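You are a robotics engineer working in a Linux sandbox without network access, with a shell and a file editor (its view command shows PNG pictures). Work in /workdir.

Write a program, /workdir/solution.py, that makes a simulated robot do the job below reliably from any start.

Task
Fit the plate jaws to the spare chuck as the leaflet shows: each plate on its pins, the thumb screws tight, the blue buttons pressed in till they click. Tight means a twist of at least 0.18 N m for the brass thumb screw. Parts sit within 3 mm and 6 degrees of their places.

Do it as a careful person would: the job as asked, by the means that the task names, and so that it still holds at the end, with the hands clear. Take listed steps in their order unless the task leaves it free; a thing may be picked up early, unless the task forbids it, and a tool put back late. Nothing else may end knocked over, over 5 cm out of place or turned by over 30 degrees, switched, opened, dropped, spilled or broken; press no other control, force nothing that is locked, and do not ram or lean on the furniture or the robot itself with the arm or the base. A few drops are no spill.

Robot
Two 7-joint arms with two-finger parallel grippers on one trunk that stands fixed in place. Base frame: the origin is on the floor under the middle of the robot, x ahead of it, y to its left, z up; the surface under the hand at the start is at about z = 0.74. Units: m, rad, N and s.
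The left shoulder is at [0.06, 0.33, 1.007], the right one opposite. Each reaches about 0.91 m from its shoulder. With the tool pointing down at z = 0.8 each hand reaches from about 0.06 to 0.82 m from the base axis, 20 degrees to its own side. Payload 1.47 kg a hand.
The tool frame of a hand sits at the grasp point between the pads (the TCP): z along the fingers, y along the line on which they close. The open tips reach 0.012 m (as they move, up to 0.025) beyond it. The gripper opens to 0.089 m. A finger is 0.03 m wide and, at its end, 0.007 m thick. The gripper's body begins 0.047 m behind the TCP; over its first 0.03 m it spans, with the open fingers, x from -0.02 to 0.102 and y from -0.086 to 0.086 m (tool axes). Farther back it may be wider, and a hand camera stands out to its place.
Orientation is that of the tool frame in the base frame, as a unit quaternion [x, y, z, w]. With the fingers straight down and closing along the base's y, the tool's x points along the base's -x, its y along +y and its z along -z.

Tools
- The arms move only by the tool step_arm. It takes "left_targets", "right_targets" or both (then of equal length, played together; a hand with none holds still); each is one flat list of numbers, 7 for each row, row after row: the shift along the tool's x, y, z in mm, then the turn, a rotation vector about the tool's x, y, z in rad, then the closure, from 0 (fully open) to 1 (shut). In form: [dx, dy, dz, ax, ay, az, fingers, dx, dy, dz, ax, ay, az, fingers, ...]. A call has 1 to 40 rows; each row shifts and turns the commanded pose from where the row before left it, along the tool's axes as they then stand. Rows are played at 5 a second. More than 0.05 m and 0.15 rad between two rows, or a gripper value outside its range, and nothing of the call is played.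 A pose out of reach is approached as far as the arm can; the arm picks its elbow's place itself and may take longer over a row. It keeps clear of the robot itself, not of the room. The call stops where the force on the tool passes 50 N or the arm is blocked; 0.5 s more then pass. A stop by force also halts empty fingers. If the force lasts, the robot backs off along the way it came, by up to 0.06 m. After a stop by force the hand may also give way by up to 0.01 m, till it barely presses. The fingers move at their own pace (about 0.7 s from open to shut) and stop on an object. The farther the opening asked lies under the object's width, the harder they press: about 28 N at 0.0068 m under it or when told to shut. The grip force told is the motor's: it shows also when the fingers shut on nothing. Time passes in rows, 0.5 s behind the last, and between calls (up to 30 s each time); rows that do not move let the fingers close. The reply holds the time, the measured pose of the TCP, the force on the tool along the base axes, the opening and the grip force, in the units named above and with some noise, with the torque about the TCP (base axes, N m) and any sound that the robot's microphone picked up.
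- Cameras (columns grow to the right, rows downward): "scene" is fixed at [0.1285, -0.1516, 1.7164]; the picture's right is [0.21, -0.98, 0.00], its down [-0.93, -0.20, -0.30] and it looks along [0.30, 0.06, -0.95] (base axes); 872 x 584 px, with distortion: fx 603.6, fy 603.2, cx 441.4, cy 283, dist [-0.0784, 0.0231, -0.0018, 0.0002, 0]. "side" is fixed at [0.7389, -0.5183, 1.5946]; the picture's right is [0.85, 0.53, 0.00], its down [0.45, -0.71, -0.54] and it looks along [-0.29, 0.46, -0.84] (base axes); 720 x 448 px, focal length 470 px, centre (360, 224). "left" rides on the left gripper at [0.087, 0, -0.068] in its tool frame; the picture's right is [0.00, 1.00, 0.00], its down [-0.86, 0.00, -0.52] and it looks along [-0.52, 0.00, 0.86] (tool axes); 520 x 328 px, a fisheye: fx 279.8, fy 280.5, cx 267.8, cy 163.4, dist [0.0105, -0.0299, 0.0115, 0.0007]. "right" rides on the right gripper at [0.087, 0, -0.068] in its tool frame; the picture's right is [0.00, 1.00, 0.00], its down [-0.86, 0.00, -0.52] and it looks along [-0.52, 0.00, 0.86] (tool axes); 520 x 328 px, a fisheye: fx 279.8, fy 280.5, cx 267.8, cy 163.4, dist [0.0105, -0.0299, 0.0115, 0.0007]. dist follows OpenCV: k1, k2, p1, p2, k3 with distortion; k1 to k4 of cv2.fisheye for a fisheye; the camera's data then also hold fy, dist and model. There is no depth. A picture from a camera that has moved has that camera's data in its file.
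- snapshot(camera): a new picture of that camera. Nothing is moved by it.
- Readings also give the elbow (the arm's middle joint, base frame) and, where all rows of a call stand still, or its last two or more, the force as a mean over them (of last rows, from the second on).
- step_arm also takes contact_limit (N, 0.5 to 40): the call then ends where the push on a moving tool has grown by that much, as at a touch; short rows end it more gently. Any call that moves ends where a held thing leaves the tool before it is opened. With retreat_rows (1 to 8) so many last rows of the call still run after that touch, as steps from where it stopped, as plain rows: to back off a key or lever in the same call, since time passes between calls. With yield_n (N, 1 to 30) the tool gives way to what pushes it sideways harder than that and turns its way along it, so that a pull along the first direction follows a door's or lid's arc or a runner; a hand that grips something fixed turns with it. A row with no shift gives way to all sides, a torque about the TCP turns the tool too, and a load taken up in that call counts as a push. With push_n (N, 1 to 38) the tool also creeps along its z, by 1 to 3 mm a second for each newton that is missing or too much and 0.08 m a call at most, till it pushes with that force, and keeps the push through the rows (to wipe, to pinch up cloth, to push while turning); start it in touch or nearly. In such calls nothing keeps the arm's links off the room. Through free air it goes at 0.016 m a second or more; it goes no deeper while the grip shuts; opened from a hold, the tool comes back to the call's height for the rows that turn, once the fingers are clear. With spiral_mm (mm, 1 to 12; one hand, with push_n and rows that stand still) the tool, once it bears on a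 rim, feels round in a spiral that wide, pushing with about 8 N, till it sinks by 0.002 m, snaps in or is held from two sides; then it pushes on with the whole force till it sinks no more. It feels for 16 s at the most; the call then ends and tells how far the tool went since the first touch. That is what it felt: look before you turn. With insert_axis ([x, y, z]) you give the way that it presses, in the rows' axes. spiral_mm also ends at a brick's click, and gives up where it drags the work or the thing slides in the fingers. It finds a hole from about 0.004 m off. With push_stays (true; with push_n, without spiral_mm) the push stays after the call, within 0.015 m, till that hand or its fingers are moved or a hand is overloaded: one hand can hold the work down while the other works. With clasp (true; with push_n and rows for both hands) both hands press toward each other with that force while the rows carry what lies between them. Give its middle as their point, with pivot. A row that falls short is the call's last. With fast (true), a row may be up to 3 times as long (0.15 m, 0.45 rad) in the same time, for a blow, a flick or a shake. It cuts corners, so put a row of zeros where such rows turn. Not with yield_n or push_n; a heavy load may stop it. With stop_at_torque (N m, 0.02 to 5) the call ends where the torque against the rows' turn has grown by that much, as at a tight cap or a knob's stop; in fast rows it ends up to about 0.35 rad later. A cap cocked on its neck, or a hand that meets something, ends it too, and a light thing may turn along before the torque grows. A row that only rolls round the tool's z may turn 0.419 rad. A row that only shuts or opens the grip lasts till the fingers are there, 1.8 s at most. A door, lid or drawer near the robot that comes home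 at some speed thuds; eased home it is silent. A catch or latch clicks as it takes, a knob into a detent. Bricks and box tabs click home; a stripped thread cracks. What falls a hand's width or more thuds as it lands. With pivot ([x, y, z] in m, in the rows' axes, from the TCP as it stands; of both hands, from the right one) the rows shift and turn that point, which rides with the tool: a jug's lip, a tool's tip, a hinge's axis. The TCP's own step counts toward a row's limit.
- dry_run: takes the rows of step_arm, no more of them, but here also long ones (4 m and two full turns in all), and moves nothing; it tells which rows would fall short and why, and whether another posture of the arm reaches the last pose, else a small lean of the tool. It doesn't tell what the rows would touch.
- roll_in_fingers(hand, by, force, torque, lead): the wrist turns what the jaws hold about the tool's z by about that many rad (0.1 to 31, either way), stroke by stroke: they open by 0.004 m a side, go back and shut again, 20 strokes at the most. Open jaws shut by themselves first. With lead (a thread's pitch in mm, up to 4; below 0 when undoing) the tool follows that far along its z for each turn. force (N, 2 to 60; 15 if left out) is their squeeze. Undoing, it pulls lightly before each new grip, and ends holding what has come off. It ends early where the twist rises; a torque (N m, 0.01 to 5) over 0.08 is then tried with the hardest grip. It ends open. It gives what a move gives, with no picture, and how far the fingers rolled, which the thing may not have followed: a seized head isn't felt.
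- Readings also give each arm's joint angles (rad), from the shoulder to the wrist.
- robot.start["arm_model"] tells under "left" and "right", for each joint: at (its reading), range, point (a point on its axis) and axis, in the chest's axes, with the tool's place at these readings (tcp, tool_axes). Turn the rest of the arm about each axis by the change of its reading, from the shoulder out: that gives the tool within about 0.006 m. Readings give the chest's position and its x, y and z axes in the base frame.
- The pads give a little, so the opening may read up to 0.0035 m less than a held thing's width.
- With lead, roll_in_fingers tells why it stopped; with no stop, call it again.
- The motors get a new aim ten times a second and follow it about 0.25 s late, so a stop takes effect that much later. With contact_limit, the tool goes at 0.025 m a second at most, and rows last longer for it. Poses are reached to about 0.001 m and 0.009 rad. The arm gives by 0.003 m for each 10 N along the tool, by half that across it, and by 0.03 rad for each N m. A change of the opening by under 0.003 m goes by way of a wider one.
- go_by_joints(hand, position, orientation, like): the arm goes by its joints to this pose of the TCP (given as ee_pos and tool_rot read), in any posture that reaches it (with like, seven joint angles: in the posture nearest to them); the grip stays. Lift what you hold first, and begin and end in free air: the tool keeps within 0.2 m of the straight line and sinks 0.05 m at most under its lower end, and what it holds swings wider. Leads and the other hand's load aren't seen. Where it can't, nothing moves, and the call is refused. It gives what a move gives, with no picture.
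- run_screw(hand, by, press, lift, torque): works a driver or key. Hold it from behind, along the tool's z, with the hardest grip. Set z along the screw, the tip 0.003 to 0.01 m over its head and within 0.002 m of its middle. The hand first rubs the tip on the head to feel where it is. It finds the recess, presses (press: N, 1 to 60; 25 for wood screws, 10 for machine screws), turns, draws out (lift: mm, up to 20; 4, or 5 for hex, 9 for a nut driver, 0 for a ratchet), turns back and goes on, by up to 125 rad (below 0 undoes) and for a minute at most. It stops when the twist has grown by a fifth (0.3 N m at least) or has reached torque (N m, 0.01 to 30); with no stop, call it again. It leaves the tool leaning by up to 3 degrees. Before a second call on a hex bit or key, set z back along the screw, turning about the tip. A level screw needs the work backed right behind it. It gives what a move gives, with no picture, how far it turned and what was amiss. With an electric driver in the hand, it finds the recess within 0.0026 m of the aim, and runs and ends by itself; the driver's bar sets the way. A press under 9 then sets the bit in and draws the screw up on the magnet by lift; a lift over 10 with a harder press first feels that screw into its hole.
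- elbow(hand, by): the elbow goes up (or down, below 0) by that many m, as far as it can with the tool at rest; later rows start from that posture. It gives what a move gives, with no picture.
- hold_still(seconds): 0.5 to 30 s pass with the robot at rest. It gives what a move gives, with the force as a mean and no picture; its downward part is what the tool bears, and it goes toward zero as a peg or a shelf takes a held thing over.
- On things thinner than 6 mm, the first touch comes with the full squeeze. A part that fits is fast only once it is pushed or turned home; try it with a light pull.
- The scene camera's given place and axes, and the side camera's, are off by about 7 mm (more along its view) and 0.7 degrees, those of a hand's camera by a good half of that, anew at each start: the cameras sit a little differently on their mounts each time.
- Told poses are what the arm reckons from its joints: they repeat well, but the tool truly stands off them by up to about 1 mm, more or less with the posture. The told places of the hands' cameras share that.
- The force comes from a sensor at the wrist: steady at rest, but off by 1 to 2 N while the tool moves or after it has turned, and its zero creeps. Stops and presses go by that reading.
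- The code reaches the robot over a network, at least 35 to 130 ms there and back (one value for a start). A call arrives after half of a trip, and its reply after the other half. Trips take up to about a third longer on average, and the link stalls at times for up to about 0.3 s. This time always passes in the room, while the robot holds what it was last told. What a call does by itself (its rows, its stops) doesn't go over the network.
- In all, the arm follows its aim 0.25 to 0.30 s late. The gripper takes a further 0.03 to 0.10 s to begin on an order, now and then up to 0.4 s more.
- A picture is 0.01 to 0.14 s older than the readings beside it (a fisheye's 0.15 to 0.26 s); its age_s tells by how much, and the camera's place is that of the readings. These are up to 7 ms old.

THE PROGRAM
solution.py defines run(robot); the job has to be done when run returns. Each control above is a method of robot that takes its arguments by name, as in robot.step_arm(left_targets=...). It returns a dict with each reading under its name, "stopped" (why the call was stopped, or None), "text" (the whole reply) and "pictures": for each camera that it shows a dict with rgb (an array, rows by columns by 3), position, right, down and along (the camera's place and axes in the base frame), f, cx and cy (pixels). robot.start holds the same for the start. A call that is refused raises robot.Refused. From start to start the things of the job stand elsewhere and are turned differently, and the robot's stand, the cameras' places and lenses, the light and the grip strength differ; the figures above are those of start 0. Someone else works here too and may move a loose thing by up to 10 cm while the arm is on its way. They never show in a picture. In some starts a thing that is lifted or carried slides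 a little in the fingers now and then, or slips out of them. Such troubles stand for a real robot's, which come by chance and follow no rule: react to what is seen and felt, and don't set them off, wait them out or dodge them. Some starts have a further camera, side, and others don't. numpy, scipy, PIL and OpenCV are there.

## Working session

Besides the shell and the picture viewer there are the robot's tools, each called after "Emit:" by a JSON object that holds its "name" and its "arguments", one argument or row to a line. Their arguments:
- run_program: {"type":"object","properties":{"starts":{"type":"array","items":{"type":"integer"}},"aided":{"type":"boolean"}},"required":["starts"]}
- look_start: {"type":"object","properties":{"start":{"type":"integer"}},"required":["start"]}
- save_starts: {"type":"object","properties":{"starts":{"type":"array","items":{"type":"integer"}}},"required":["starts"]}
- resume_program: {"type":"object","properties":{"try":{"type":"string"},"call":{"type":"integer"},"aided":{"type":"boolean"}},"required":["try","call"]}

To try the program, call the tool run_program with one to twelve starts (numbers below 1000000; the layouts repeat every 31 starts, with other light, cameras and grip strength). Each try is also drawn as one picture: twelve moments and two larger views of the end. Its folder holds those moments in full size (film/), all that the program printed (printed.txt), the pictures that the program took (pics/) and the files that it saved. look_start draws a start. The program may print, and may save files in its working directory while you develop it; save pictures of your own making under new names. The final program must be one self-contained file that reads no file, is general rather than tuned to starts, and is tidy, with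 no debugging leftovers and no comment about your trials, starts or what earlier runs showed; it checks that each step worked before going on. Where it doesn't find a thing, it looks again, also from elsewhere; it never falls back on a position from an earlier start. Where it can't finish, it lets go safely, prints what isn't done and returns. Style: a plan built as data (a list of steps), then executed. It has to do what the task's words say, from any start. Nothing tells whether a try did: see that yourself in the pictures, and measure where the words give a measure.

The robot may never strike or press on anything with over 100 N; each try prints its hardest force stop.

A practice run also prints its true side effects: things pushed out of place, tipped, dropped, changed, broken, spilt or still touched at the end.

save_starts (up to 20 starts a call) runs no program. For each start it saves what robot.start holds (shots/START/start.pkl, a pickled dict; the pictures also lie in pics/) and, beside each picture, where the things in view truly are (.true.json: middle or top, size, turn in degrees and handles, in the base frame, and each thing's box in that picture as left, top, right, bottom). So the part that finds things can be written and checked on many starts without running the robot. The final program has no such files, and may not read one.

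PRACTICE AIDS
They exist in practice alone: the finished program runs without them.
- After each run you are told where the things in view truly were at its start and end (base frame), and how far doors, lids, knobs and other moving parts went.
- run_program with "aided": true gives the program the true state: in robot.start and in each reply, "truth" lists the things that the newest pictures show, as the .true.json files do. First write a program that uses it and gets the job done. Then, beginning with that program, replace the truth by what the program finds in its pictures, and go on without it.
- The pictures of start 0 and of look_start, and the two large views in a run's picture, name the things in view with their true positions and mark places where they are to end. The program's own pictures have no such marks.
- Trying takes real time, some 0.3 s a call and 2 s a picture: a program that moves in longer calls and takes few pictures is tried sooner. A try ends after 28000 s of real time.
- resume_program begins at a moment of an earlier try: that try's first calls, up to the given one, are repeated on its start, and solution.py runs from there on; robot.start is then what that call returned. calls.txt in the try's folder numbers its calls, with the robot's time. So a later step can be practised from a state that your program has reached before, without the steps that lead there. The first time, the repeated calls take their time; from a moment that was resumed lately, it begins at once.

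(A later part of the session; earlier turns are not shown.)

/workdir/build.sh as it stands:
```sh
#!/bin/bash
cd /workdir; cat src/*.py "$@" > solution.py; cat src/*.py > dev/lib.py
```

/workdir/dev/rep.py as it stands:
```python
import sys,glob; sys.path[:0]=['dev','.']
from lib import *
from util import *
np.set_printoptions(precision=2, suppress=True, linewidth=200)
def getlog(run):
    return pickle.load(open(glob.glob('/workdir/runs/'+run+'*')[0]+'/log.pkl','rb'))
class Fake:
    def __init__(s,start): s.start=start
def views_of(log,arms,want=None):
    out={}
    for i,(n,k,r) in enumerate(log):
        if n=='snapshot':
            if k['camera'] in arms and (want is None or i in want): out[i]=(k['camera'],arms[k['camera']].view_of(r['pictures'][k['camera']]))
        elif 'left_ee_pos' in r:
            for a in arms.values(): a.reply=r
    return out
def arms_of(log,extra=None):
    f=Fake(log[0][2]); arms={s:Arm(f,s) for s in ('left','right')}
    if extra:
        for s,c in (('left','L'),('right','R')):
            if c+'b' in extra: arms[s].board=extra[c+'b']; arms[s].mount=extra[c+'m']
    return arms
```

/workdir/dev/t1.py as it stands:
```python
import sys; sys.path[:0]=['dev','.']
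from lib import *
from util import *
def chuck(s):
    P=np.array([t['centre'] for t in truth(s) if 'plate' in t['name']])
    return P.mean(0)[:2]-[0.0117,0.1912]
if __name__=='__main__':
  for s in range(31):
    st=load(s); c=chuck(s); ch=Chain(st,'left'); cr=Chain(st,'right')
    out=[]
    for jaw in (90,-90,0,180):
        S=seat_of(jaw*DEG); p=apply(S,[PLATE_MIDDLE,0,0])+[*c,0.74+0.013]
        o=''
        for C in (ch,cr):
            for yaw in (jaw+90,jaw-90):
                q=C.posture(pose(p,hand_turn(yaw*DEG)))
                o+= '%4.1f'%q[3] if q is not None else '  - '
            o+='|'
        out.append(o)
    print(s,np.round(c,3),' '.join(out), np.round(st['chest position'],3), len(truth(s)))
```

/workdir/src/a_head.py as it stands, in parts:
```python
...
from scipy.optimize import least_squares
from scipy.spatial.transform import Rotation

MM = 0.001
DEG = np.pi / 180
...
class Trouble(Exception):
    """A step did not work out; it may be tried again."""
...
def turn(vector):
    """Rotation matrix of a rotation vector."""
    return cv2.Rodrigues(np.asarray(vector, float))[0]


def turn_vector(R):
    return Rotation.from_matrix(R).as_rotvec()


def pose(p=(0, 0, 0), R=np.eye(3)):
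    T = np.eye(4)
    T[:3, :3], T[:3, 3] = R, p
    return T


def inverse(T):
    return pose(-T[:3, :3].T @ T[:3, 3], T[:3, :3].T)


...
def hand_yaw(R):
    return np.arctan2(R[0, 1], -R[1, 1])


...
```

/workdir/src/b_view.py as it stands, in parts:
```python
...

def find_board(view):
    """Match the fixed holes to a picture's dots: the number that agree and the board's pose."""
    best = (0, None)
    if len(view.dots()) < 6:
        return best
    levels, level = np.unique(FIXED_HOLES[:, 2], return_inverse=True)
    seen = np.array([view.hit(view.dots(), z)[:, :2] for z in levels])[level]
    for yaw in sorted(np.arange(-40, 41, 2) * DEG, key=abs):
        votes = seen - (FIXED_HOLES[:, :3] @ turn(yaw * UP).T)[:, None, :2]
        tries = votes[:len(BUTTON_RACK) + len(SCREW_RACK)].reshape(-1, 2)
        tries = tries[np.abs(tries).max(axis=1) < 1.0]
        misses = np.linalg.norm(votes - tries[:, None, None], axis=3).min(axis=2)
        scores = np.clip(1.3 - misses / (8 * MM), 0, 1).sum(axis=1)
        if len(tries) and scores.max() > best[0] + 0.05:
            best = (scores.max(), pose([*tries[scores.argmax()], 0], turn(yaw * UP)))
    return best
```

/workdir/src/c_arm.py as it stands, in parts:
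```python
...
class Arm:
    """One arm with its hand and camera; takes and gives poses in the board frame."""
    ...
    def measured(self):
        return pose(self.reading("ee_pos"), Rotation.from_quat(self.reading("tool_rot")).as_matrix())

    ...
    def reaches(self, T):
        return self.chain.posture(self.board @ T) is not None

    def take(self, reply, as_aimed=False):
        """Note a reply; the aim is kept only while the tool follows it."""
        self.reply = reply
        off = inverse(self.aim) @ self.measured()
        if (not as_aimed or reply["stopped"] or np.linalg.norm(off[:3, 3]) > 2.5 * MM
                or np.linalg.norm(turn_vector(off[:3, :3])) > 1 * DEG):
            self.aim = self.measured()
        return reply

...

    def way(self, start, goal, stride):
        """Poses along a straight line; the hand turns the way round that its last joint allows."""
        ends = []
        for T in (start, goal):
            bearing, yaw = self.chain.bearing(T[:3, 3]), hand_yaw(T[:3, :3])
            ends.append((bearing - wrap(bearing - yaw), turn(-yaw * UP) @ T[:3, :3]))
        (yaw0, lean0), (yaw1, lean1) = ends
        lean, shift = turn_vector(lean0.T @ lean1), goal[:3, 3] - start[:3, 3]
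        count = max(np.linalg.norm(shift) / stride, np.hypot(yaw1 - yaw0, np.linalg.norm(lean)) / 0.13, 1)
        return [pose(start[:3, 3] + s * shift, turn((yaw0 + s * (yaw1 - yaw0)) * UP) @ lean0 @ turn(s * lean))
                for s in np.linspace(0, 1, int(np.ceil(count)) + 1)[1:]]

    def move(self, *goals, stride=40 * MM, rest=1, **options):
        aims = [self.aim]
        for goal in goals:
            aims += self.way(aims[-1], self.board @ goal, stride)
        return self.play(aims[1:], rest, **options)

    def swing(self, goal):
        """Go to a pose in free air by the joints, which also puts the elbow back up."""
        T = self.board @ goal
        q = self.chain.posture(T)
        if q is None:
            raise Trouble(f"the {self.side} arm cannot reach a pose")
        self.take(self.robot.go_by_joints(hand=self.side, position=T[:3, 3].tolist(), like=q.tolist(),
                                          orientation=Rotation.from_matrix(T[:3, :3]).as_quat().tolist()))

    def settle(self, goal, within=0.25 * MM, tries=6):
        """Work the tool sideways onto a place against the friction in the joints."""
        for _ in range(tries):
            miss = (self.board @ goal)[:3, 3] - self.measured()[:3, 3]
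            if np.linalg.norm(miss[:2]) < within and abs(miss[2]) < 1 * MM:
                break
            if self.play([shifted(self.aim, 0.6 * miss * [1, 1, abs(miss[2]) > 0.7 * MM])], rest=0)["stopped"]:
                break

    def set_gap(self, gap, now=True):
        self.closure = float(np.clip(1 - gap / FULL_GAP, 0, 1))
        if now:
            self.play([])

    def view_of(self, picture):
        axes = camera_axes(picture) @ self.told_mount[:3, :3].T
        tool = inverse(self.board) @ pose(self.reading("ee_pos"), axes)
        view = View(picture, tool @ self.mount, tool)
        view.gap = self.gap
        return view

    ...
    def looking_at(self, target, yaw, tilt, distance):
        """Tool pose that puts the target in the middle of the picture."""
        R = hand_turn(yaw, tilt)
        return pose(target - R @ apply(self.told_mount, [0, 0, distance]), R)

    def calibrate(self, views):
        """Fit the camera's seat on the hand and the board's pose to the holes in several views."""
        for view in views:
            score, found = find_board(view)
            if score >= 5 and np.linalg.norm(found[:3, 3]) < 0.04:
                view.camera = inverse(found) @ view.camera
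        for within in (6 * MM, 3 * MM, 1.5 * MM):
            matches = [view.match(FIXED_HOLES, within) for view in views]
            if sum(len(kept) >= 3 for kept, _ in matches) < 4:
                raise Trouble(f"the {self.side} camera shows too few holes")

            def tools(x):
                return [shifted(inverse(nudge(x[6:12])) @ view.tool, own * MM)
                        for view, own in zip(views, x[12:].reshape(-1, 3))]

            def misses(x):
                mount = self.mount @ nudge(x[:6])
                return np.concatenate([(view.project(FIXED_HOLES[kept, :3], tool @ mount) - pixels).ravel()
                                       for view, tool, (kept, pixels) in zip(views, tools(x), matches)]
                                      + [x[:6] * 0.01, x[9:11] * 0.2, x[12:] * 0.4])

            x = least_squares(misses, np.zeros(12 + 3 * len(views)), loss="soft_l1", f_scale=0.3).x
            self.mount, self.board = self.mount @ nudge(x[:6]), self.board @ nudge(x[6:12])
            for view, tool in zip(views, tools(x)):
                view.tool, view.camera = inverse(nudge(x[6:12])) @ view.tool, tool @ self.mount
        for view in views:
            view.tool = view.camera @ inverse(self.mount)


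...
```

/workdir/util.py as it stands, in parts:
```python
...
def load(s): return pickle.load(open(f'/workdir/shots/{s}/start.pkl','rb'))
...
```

View /workdir/v/a.png

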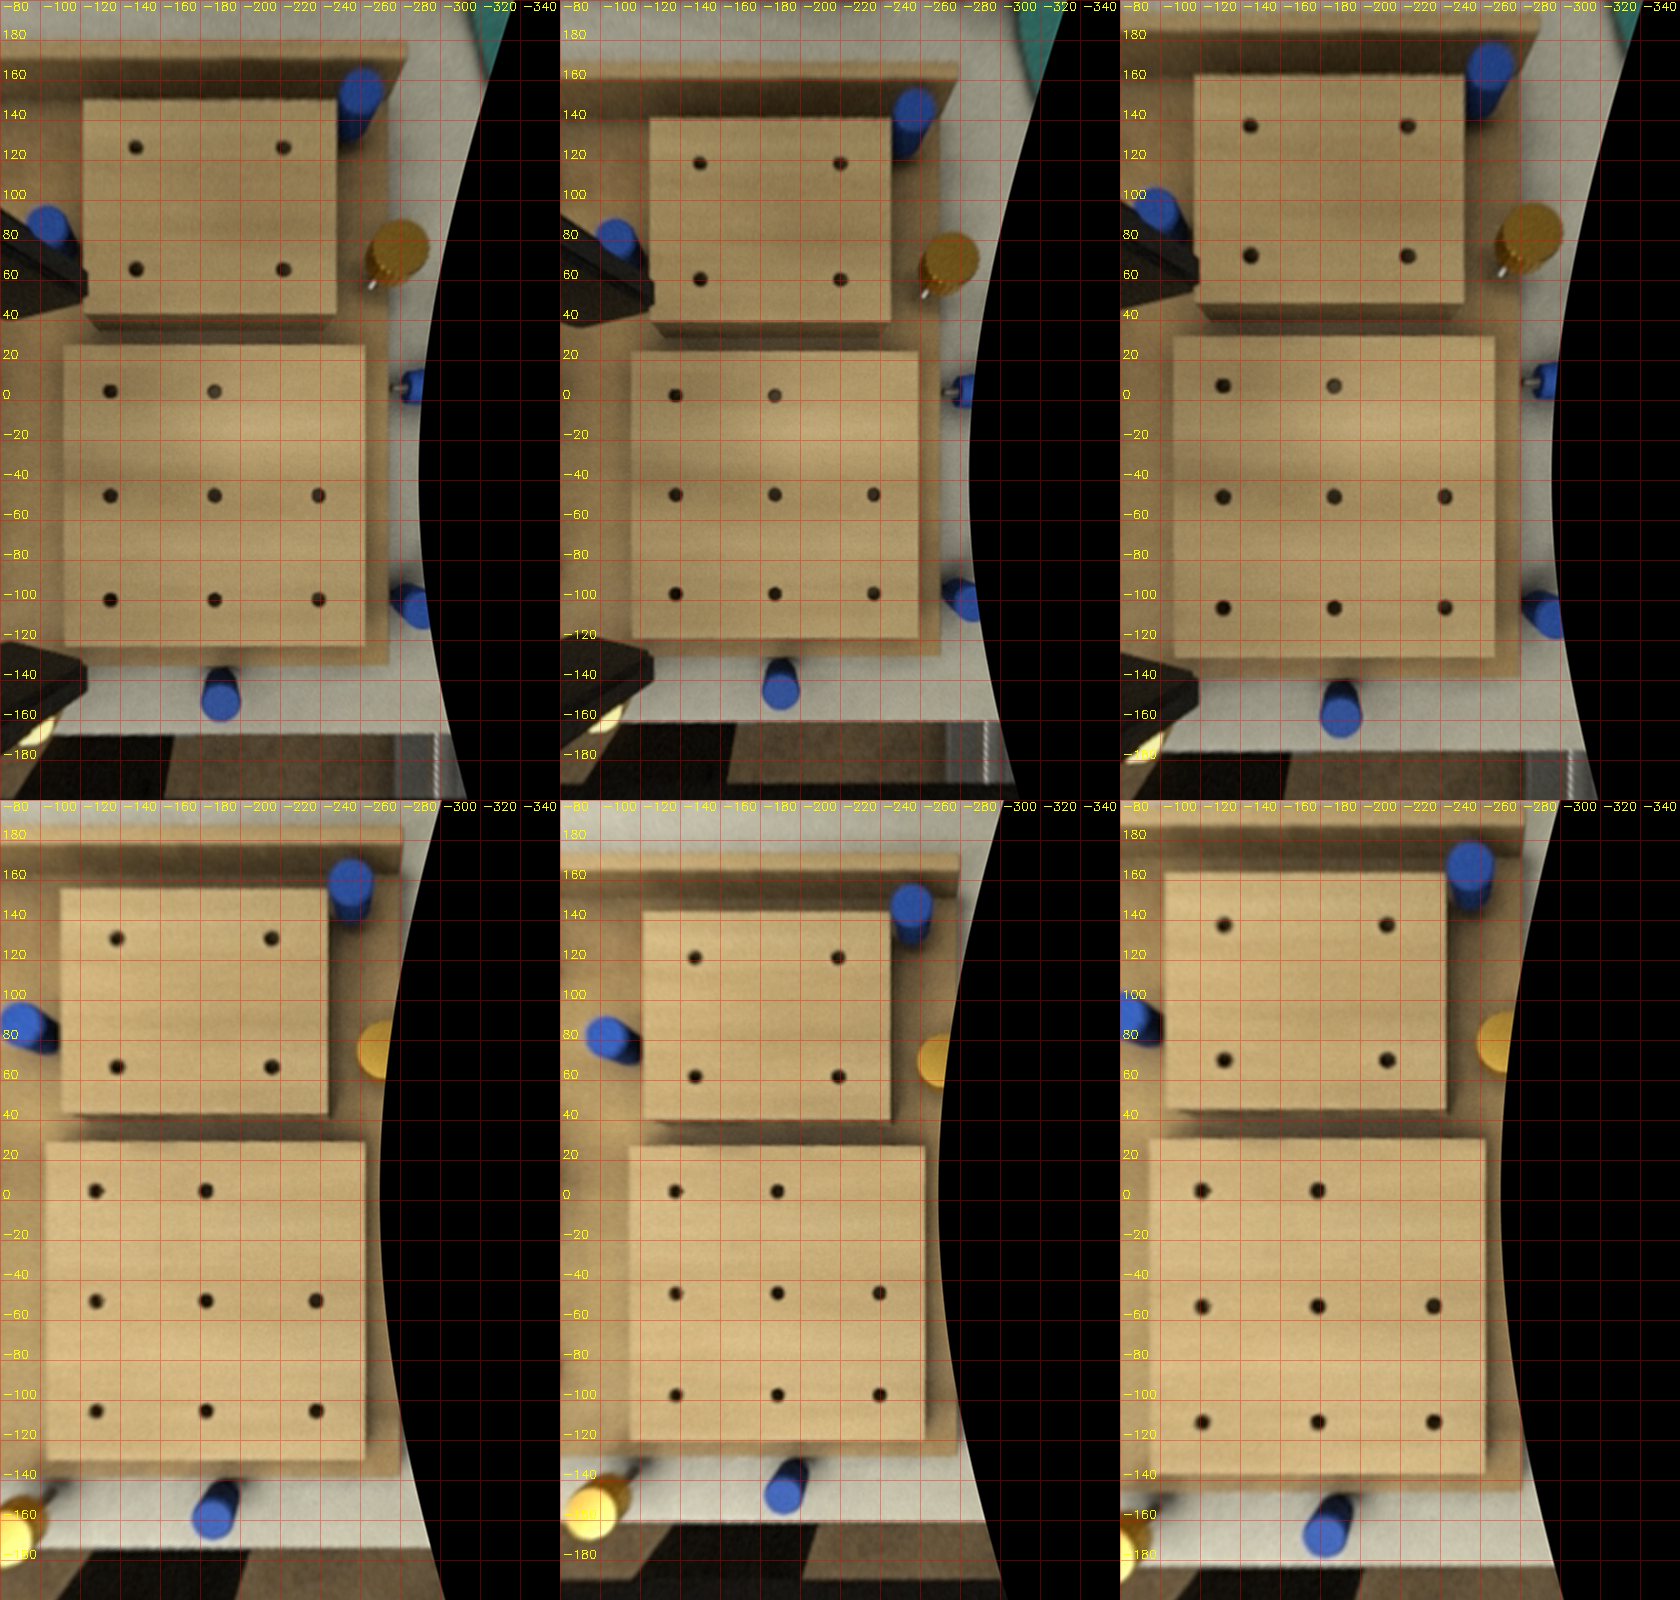

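```bash
cd /workdir
python3 - <<'EOF'
import re
s=open('/workdir/src/b_view.py').read()
s=s.replace('''def find_board(view):
    """Match the fixed holes to a picture's dots: the number that agree and the board's pose."""''','''def find_board(view, turned=40, moved=1.0):
    """Match the fixed holes to a picture's dots: the number that agree and the board's pose."""''')
s=s.replace("sorted(np.arange(-40, 41, 2) * DEG, key=abs)","sorted(np.arange(-turned, turned + 1, 2) * DEG, key=abs)")
s=s.replace("tries[np.abs(tries).max(axis=1) < 1.0]","tries[np.abs(tries).max(axis=1) < moved]")
s=s.replace("misses = np.linalg.norm(votes - tries[:, None, None], axis=3).min(axis=2)","misses = np.transpose([cKDTree(own).query(tries)[0] for own in votes])")
open('/workdir/src/b_view.py','w').write(s)
s=open('/workdir/src/a_head.py').read()
s=s.replace("from scipy.spatial.transform","from scipy.spatial import cKDTree\nfrom scipy.spatial.transform")
open('/workdir/src/a_head.py','w').write(s)
s=open('/workdir/src/c_arm.py').read()
old=s[s.index('    def take(self'):s.index('    def way(self')]
new='''    def take(self, reply, kept=False):
        """Note a reply. Unless the aim is known to be kept, the tool's pose is the new aim."""
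        self.reply = reply
        if reply["stopped"] or not kept:
            self.aim = self.measured()
        return reply

    def play(self, aims=(), rest=1, **options):
        """Send the tool through these base frame poses, one row each."""
        aims = list(aims) + [aims[-1] if len(aims) else self.aim] * rest
        for first in range(0, len(aims), 40):
            rows = []
            for aim in aims[first:first + 40]:
                step = inverse(self.aim) @ aim
                rows += [*step[:3, 3] / MM, *turn_vector(step[:3, :3]), self.closure]
                self.aim = aim
            reply = self.robot.step_arm(**{f"{self.side}_targets": [float(x) for x in rows]}, **options)
            if self.take(reply, kept="push_n" not in options)["stopped"]:
                break
        return self.reply

'''
s=s.replace(old,new)
old=s[s.index('    def move(self'):s.index('    def swing(self')]
new='''    def move(self, *goals, stride=40 * MM, rest=1, **options):
        aims = [self.aim]
        for goal in goals:
            aims += self.way(aims[-1], self.board @ goal, stride)
        return self.play(aims[1:], rest, **options)

    def fly(self, *goals, **options):
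        """Move through free air; what the tool misses its aim by corrects the later moves."""
        stopped = self.move(*goals, **options)["stopped"]
        off = inverse(self.aim) @ self.measured()
        far = np.linalg.norm(off[:3, 3]) > 3 * MM or np.linalg.norm(turn_vector(off[:3, :3])) > 1.5 * DEG
        share = 1.0 if far else 0.5
        self.aim = self.aim @ pose(share * off[:3, 3], turn(share * turn_vector(off[:3, :3])))
        if stopped:
            raise Trouble(f"the {self.side} arm was stopped: {stopped}")

'''
s=s.replace(old,new)
old=s[s.index('    def settle(self'):s.index('    def set_gap(self')]
s=s.replace(old,'')
s=s.replace("            self.play([])\n","            self.play()\n")
s=s.replace('''            score, found = find_board(view)
            if score >= 5 and np.linalg.norm(found[:3, 3]) < 0.04:''','''            score, found = find_board(view, turned=2, moved=0.04)
            if score >= 5:''')
open('/workdir/src/c_arm.py','w').write(s)
EOF
./build.sh; cat > dev/t7.py <<'EOF'
from t1 import *
from rep import Fake
import time
np.set_printoptions(precision=0,suppress=True)
RV=[(20,-230,90,25,270),(-70,-200,90,10,230),(110,-200,90,10,230),(20,-20,90,25,280),(90,-110,0,20,270),(-60,-110,0,20,270),(100,-10,-90,10,260),(-70,-10,-90,10,260),(20,-220,-90,25,270)]
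LV=[(10,200,-90,25,280),(0,-40,-90,20,250),(0,0,0,15,280),(0,-70,90,0,260),(0,-30,90,10,210),(10,160,90,20,280)]
for s in range(31):
    st=load(s); c=chuck(s); o=''
    t=time.time()
    for side,VV in (('right',RV),('left',LV)):
        a=Arm(Fake(st),side); 
        if side=='right': sc,B=find_board(a.view_of(st['pictures'][side]))
        a.board=pose([*c,0.74])
        for x,y,yaw,tilt,d in VV: o+='.' if a.reaches(a.looking_at(np.array([x,y,25])*MM,yaw*DEG,tilt*DEG,d*MM)) else 'X'
        o+=' %s %4d '%(str(a.pose[:3,3]*1e3).ljust(18),hand_yaw(a.pose[:3,:3])/DEG)
    print(s,o,'%.1f'%sc,(B[:2,3]-c)*1e3,'%.1f'%(time.time()-t))
EOF
cd dev; python3 t7.py
```

```text
0 ......... [ -83. -204.  300.] -179 ...... [-26. 174. 275.]    179  15.8 [-3.  9.] 0.3
1 ......... [  -2. -198.  274.]  180 ...... [-30. 188. 360.]    180  15.4 [-0.  3.] 0.3
2 .....X... [  -6. -261.  342.] -179 ...... [  4. 152. 354.]    180  16.0 [-10.  -2.] 0.4
3 ......... [ -60. -148.  375.] -179 ...... [  4. 247. 301.]   -179  16.0 [ 4. -1.] 0.4
4 ......... [ -19. -236.  321.]  180 ...... [ 10. 221. 289.]    180  16.0 [-2.  2.] 0.3
5 ......... [ -78. -104.  344.] -179 ...... [-98. 168. 328.]    179  16.0 [-1.  4.] 0.3
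6 ......... [  36. -177.  294.] -179 ...... [ -5. 109. 361.]   -179  12.8 [-0.  2.] 0.3
7 ......... [ -52. -199.  284.]  180 ...... [-78. 184. 284.]    180  16.0 [-4. -4.] 0.3
8 ......... [  32. -185.  322.]  180 ...... [ 57. 150. 299.]   -179  11.9 [-4.  3.] 0.3
9 ......... [  35. -180.  346.] -179 ...... [ 45. 270. 296.]    179  12.7 [ 4. -5.] 0.3
10 ......... [-137. -270.  351.] -179 ...... [-91.  93. 316.]    180  15.0 [-4. -5.] 0.2
11 ......... [  26. -199.  293.]  179 ...... [ 56. 153. 287.]    180  13.0 [-2.  2.] 0.3
12 ......... [ -14. -158.  341.] -179 ...... [-35. 138. 363.]    179  16.0 [ 0. -3.] 0.3
13 ......... [  30. -190.  293.]  180 ...... [ 47. 182. 317.]   -179  12.0 [-4. -0.] 0.3
14 ......X.. [-192. -229.  347.]  180 ...... [-211.  130.  350.]  180  13.6 [8. 5.] 0.2
15 ......... [  53. -185.  272.]  180 ...... [-15.  93. 376.]    180  12.0 [2. 1.] 0.3
16 ......... [ -74. -198.  327.]  179 ...... [-131.  180.  367.]  180  16.0 [ 0. -5.] 0.3
17 ......... [  25. -250.  303.]  179 ...... [-10.  73. 348.]    180  12.3 [-1. -6.] 0.3
18 ......... [ -14. -227.  277.] -179 ...... [  0. 124. 289.]   -179  14.5 [ 5. -3.] 0.3
19 ......... [ -89. -224.  303.]  180 ...... [ 27. 108. 310.]    180  14.7 [ 1. -3.] 0.3
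20 ......... [  -1. -196.  307.]  179 ...... [-26. 181. 307.]   -179  12.8 [-9. -1.] 0.3
21 ......... [ -18. -235.  274.]  180 ...... [-20. 169. 349.]    180  16.0 [-3.  2.] 0.3
22 .....X... [  -2. -144.  344.]  180 ...... [ -3. 198. 377.]   -179  13.9 [-2. -0.] 0.4
23 ......... [  56. -171.  303.]  180 ...... [ 48. 125. 318.]    179  12.0 [ 1. -6.] 0.3
24 ......... [ -28. -205.  345.]  180 ...... [-50.  86. 357.]   -179  15.8 [-3. -4.] 0.2
25 ......... [ -57. -162.  319.] -179 ...... [-121.  161.  346.] -179  16.0 [-3.  1.] 0.3
26 ......... [-108. -213.  308.]  180 ...... [-173.  112.  361.]  180  13.6 [-2.  4.] 0.2
27 ......... [-176. -191.  347.]  179 ...... [-175.  117.  379.]  180  12.8 [-2.  2.] 0.2
28 ......... [ -52. -197.  278.]  179 ...... [-79. 186. 307.]   -179  15.7 [-3. -4.] 0.3
29 ......... [-137.  -63.  378.]  179 ...... [-37. 233. 304.]    180  15.8 [-1. -5.] 0.4
30 ......... [ -10. -219.  278.]  180 ...... [-76. 121. 378.]    180  16.0 [-1.  1.] 0.3
```

```bash
cd /workdir && ls -la . src dev runs | head -120 && cat build.sh
```

```text
.:
total 68
drwxr-xr-x  9 agent agent  4096 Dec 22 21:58 .
drwxr-xr-x 22 root  root   4096 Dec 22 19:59 ..
-rwxr-xr-x  1 agent agent    84 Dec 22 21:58 build.sh
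drwxr-xr-x  2 agent agent  4096 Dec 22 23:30 dev
drwxr-xr-x  2 agent agent  4096 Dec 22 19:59 pics
drwxr-xr-x 22 agent agent  4096 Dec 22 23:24 runs
drwxr-xr-x 33 agent agent  4096 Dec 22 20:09 shots
-rw-r--r--  1 agent agent 19103 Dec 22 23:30 solution.py
drwxr-xr-x  2 agent agent  4096 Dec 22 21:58 src
drwxr-xr-x  3 agent agent  4096 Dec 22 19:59 start0
-rw-r--r--  1 agent agent  1397 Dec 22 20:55 util.py
drwxr-xr-x  2 agent agent  4096 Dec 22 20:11 v

dev:
total 148
drwxr-xr-x 2 agent agent  4096 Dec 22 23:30 .
drwxr-xr-x 9 agent agent  4096 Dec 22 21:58 ..
-rw-r--r-- 1 agent agent  1982 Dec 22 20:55 ba.py
-rw-r--r-- 1 agent agent  3283 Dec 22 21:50 base.py
-rw-r--r-- 1 agent agent  3622 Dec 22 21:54 cam.py
-rw-r--r-- 1 agent agent   952 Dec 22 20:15 e1.py
-rw-r--r-- 1 agent agent  1224 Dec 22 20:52 e2.py
-rw-r--r-- 1 agent agent  1213 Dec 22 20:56 e3.py
-rw-r--r-- 1 agent agent  1189 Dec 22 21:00 e4.py
-rw-r--r-- 1 agent agent   476 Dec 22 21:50 e5.py
-rw-r--r-- 1 agent agent  4268 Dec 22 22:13 e6.py
-rw-r--r-- 1 agent agent   882 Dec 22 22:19 e7.py
-rw-r--r-- 1 agent agent  1442 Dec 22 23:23 e8.py
-rw-r--r-- 1 agent agent  1109 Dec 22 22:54 e9.py
-rw-r--r-- 1 agent agent  1237 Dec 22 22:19 fits.py
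-rw-r--r-- 1 agent agent   176 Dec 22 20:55 fix0.npy
-rw-r--r-- 1 agent agent   176 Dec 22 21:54 fix0L.npy
-rw-r--r-- 1 agent agent  1394 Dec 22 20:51 kin.py
-rw-r--r-- 1 agent agent 19103 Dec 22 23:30 lib.py
-rw-r--r-- 1 agent agent   704 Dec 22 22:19 mkstate.py
-rw-r--r-- 1 agent agent   741 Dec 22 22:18 pics.py
-rw-r--r-- 1 agent agent  1320 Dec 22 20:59 planeview.py
-rw-r--r-- 1 agent agent  1104 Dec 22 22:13 rec.py
-rw-r--r-- 1 agent agent   903 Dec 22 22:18 rep.py
-rw-r--r-- 1 agent agent  2198 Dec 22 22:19 state.py
-rw-r--r-- 1 agent agent   762 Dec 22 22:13 t1.py
-rw-r--r-- 1 agent agent   663 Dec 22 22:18 t2.py
-rw-r--r-- 1 agent agent   662 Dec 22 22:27 t3.py
-rw-r--r-- 1 agent agent   483 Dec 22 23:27 t4.py
-rw-r--r-- 1 agent agent   742 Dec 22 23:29 t5.py
-rw-r--r-- 1 agent agent   542 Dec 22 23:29 t6.py
-rw-r--r-- 1 agent agent   924 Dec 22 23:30 t7.py

runs:
total 88
drwxr-xr-x 22 agent agent 4096 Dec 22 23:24 .
drwxr-xr-x  9 agent agent 4096 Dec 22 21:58 ..
drwxr-xr-x  4 agent agent 4096 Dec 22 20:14 003_start0
drwxr-xr-x  4 agent agent 4096 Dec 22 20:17 004_start0
drwxr-xr-x  4 agent agent 4096 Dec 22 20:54 005_start0
drwxr-xr-x  4 agent agent 4096 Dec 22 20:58 006_start0
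drwxr-xr-x  4 agent agent 4096 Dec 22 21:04 007_start0
drwxr-xr-x  4 agent agent 4096 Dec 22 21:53 008_start0
drwxr-xr-x  4 agent agent 4096 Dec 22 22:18 009_start1
drwxr-xr-x  4 agent agent 4096 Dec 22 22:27 010_start1
drwxr-xr-x  4 agent agent 4096 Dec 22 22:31 011_start1
drwxr-xr-x  4 agent agent 4096 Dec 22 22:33 012_start1
drwxr-xr-x  4 agent agent 4096 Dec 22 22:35 013_start1
drwxr-xr-x  4 agent agent 4096 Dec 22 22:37 014_start1
drwxr-xr-x  4 agent agent 4096 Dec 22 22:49 015_start1
drwxr-xr-x  4 agent agent 4096 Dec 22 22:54 016_start1
drwxr-xr-x  4 agent agent 4096 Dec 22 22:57 017_start1
drwxr-xr-x  4 agent agent 4096 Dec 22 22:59 018_start1
drwxr-xr-x  4 agent agent 4096 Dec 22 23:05 019_start1
drwxr-xr-x  4 agent agent 4096 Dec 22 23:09 020_start1
drwxr-xr-x  4 agent agent 4096 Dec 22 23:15 021_start1
drwxr-xr-x  4 agent agent 4096 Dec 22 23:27 022_start1

src:
total 32
drwxr-xr-x 2 agent agent 4096 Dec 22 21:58 .
drwxr-xr-x 9 agent agent 4096 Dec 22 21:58 ..
-rw-r--r-- 1 agent agent 3132 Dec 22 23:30 a_head.py
-rw-r--r-- 1 agent agent 7046 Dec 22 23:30 b_view.py
-rw-r--r-- 1 agent agent 8925 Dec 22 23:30 c_arm.py
#!/bin/bash
cd /workdir; cat src/*.py "$@" > solution.py; cat src/*.py > dev/lib.py
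```

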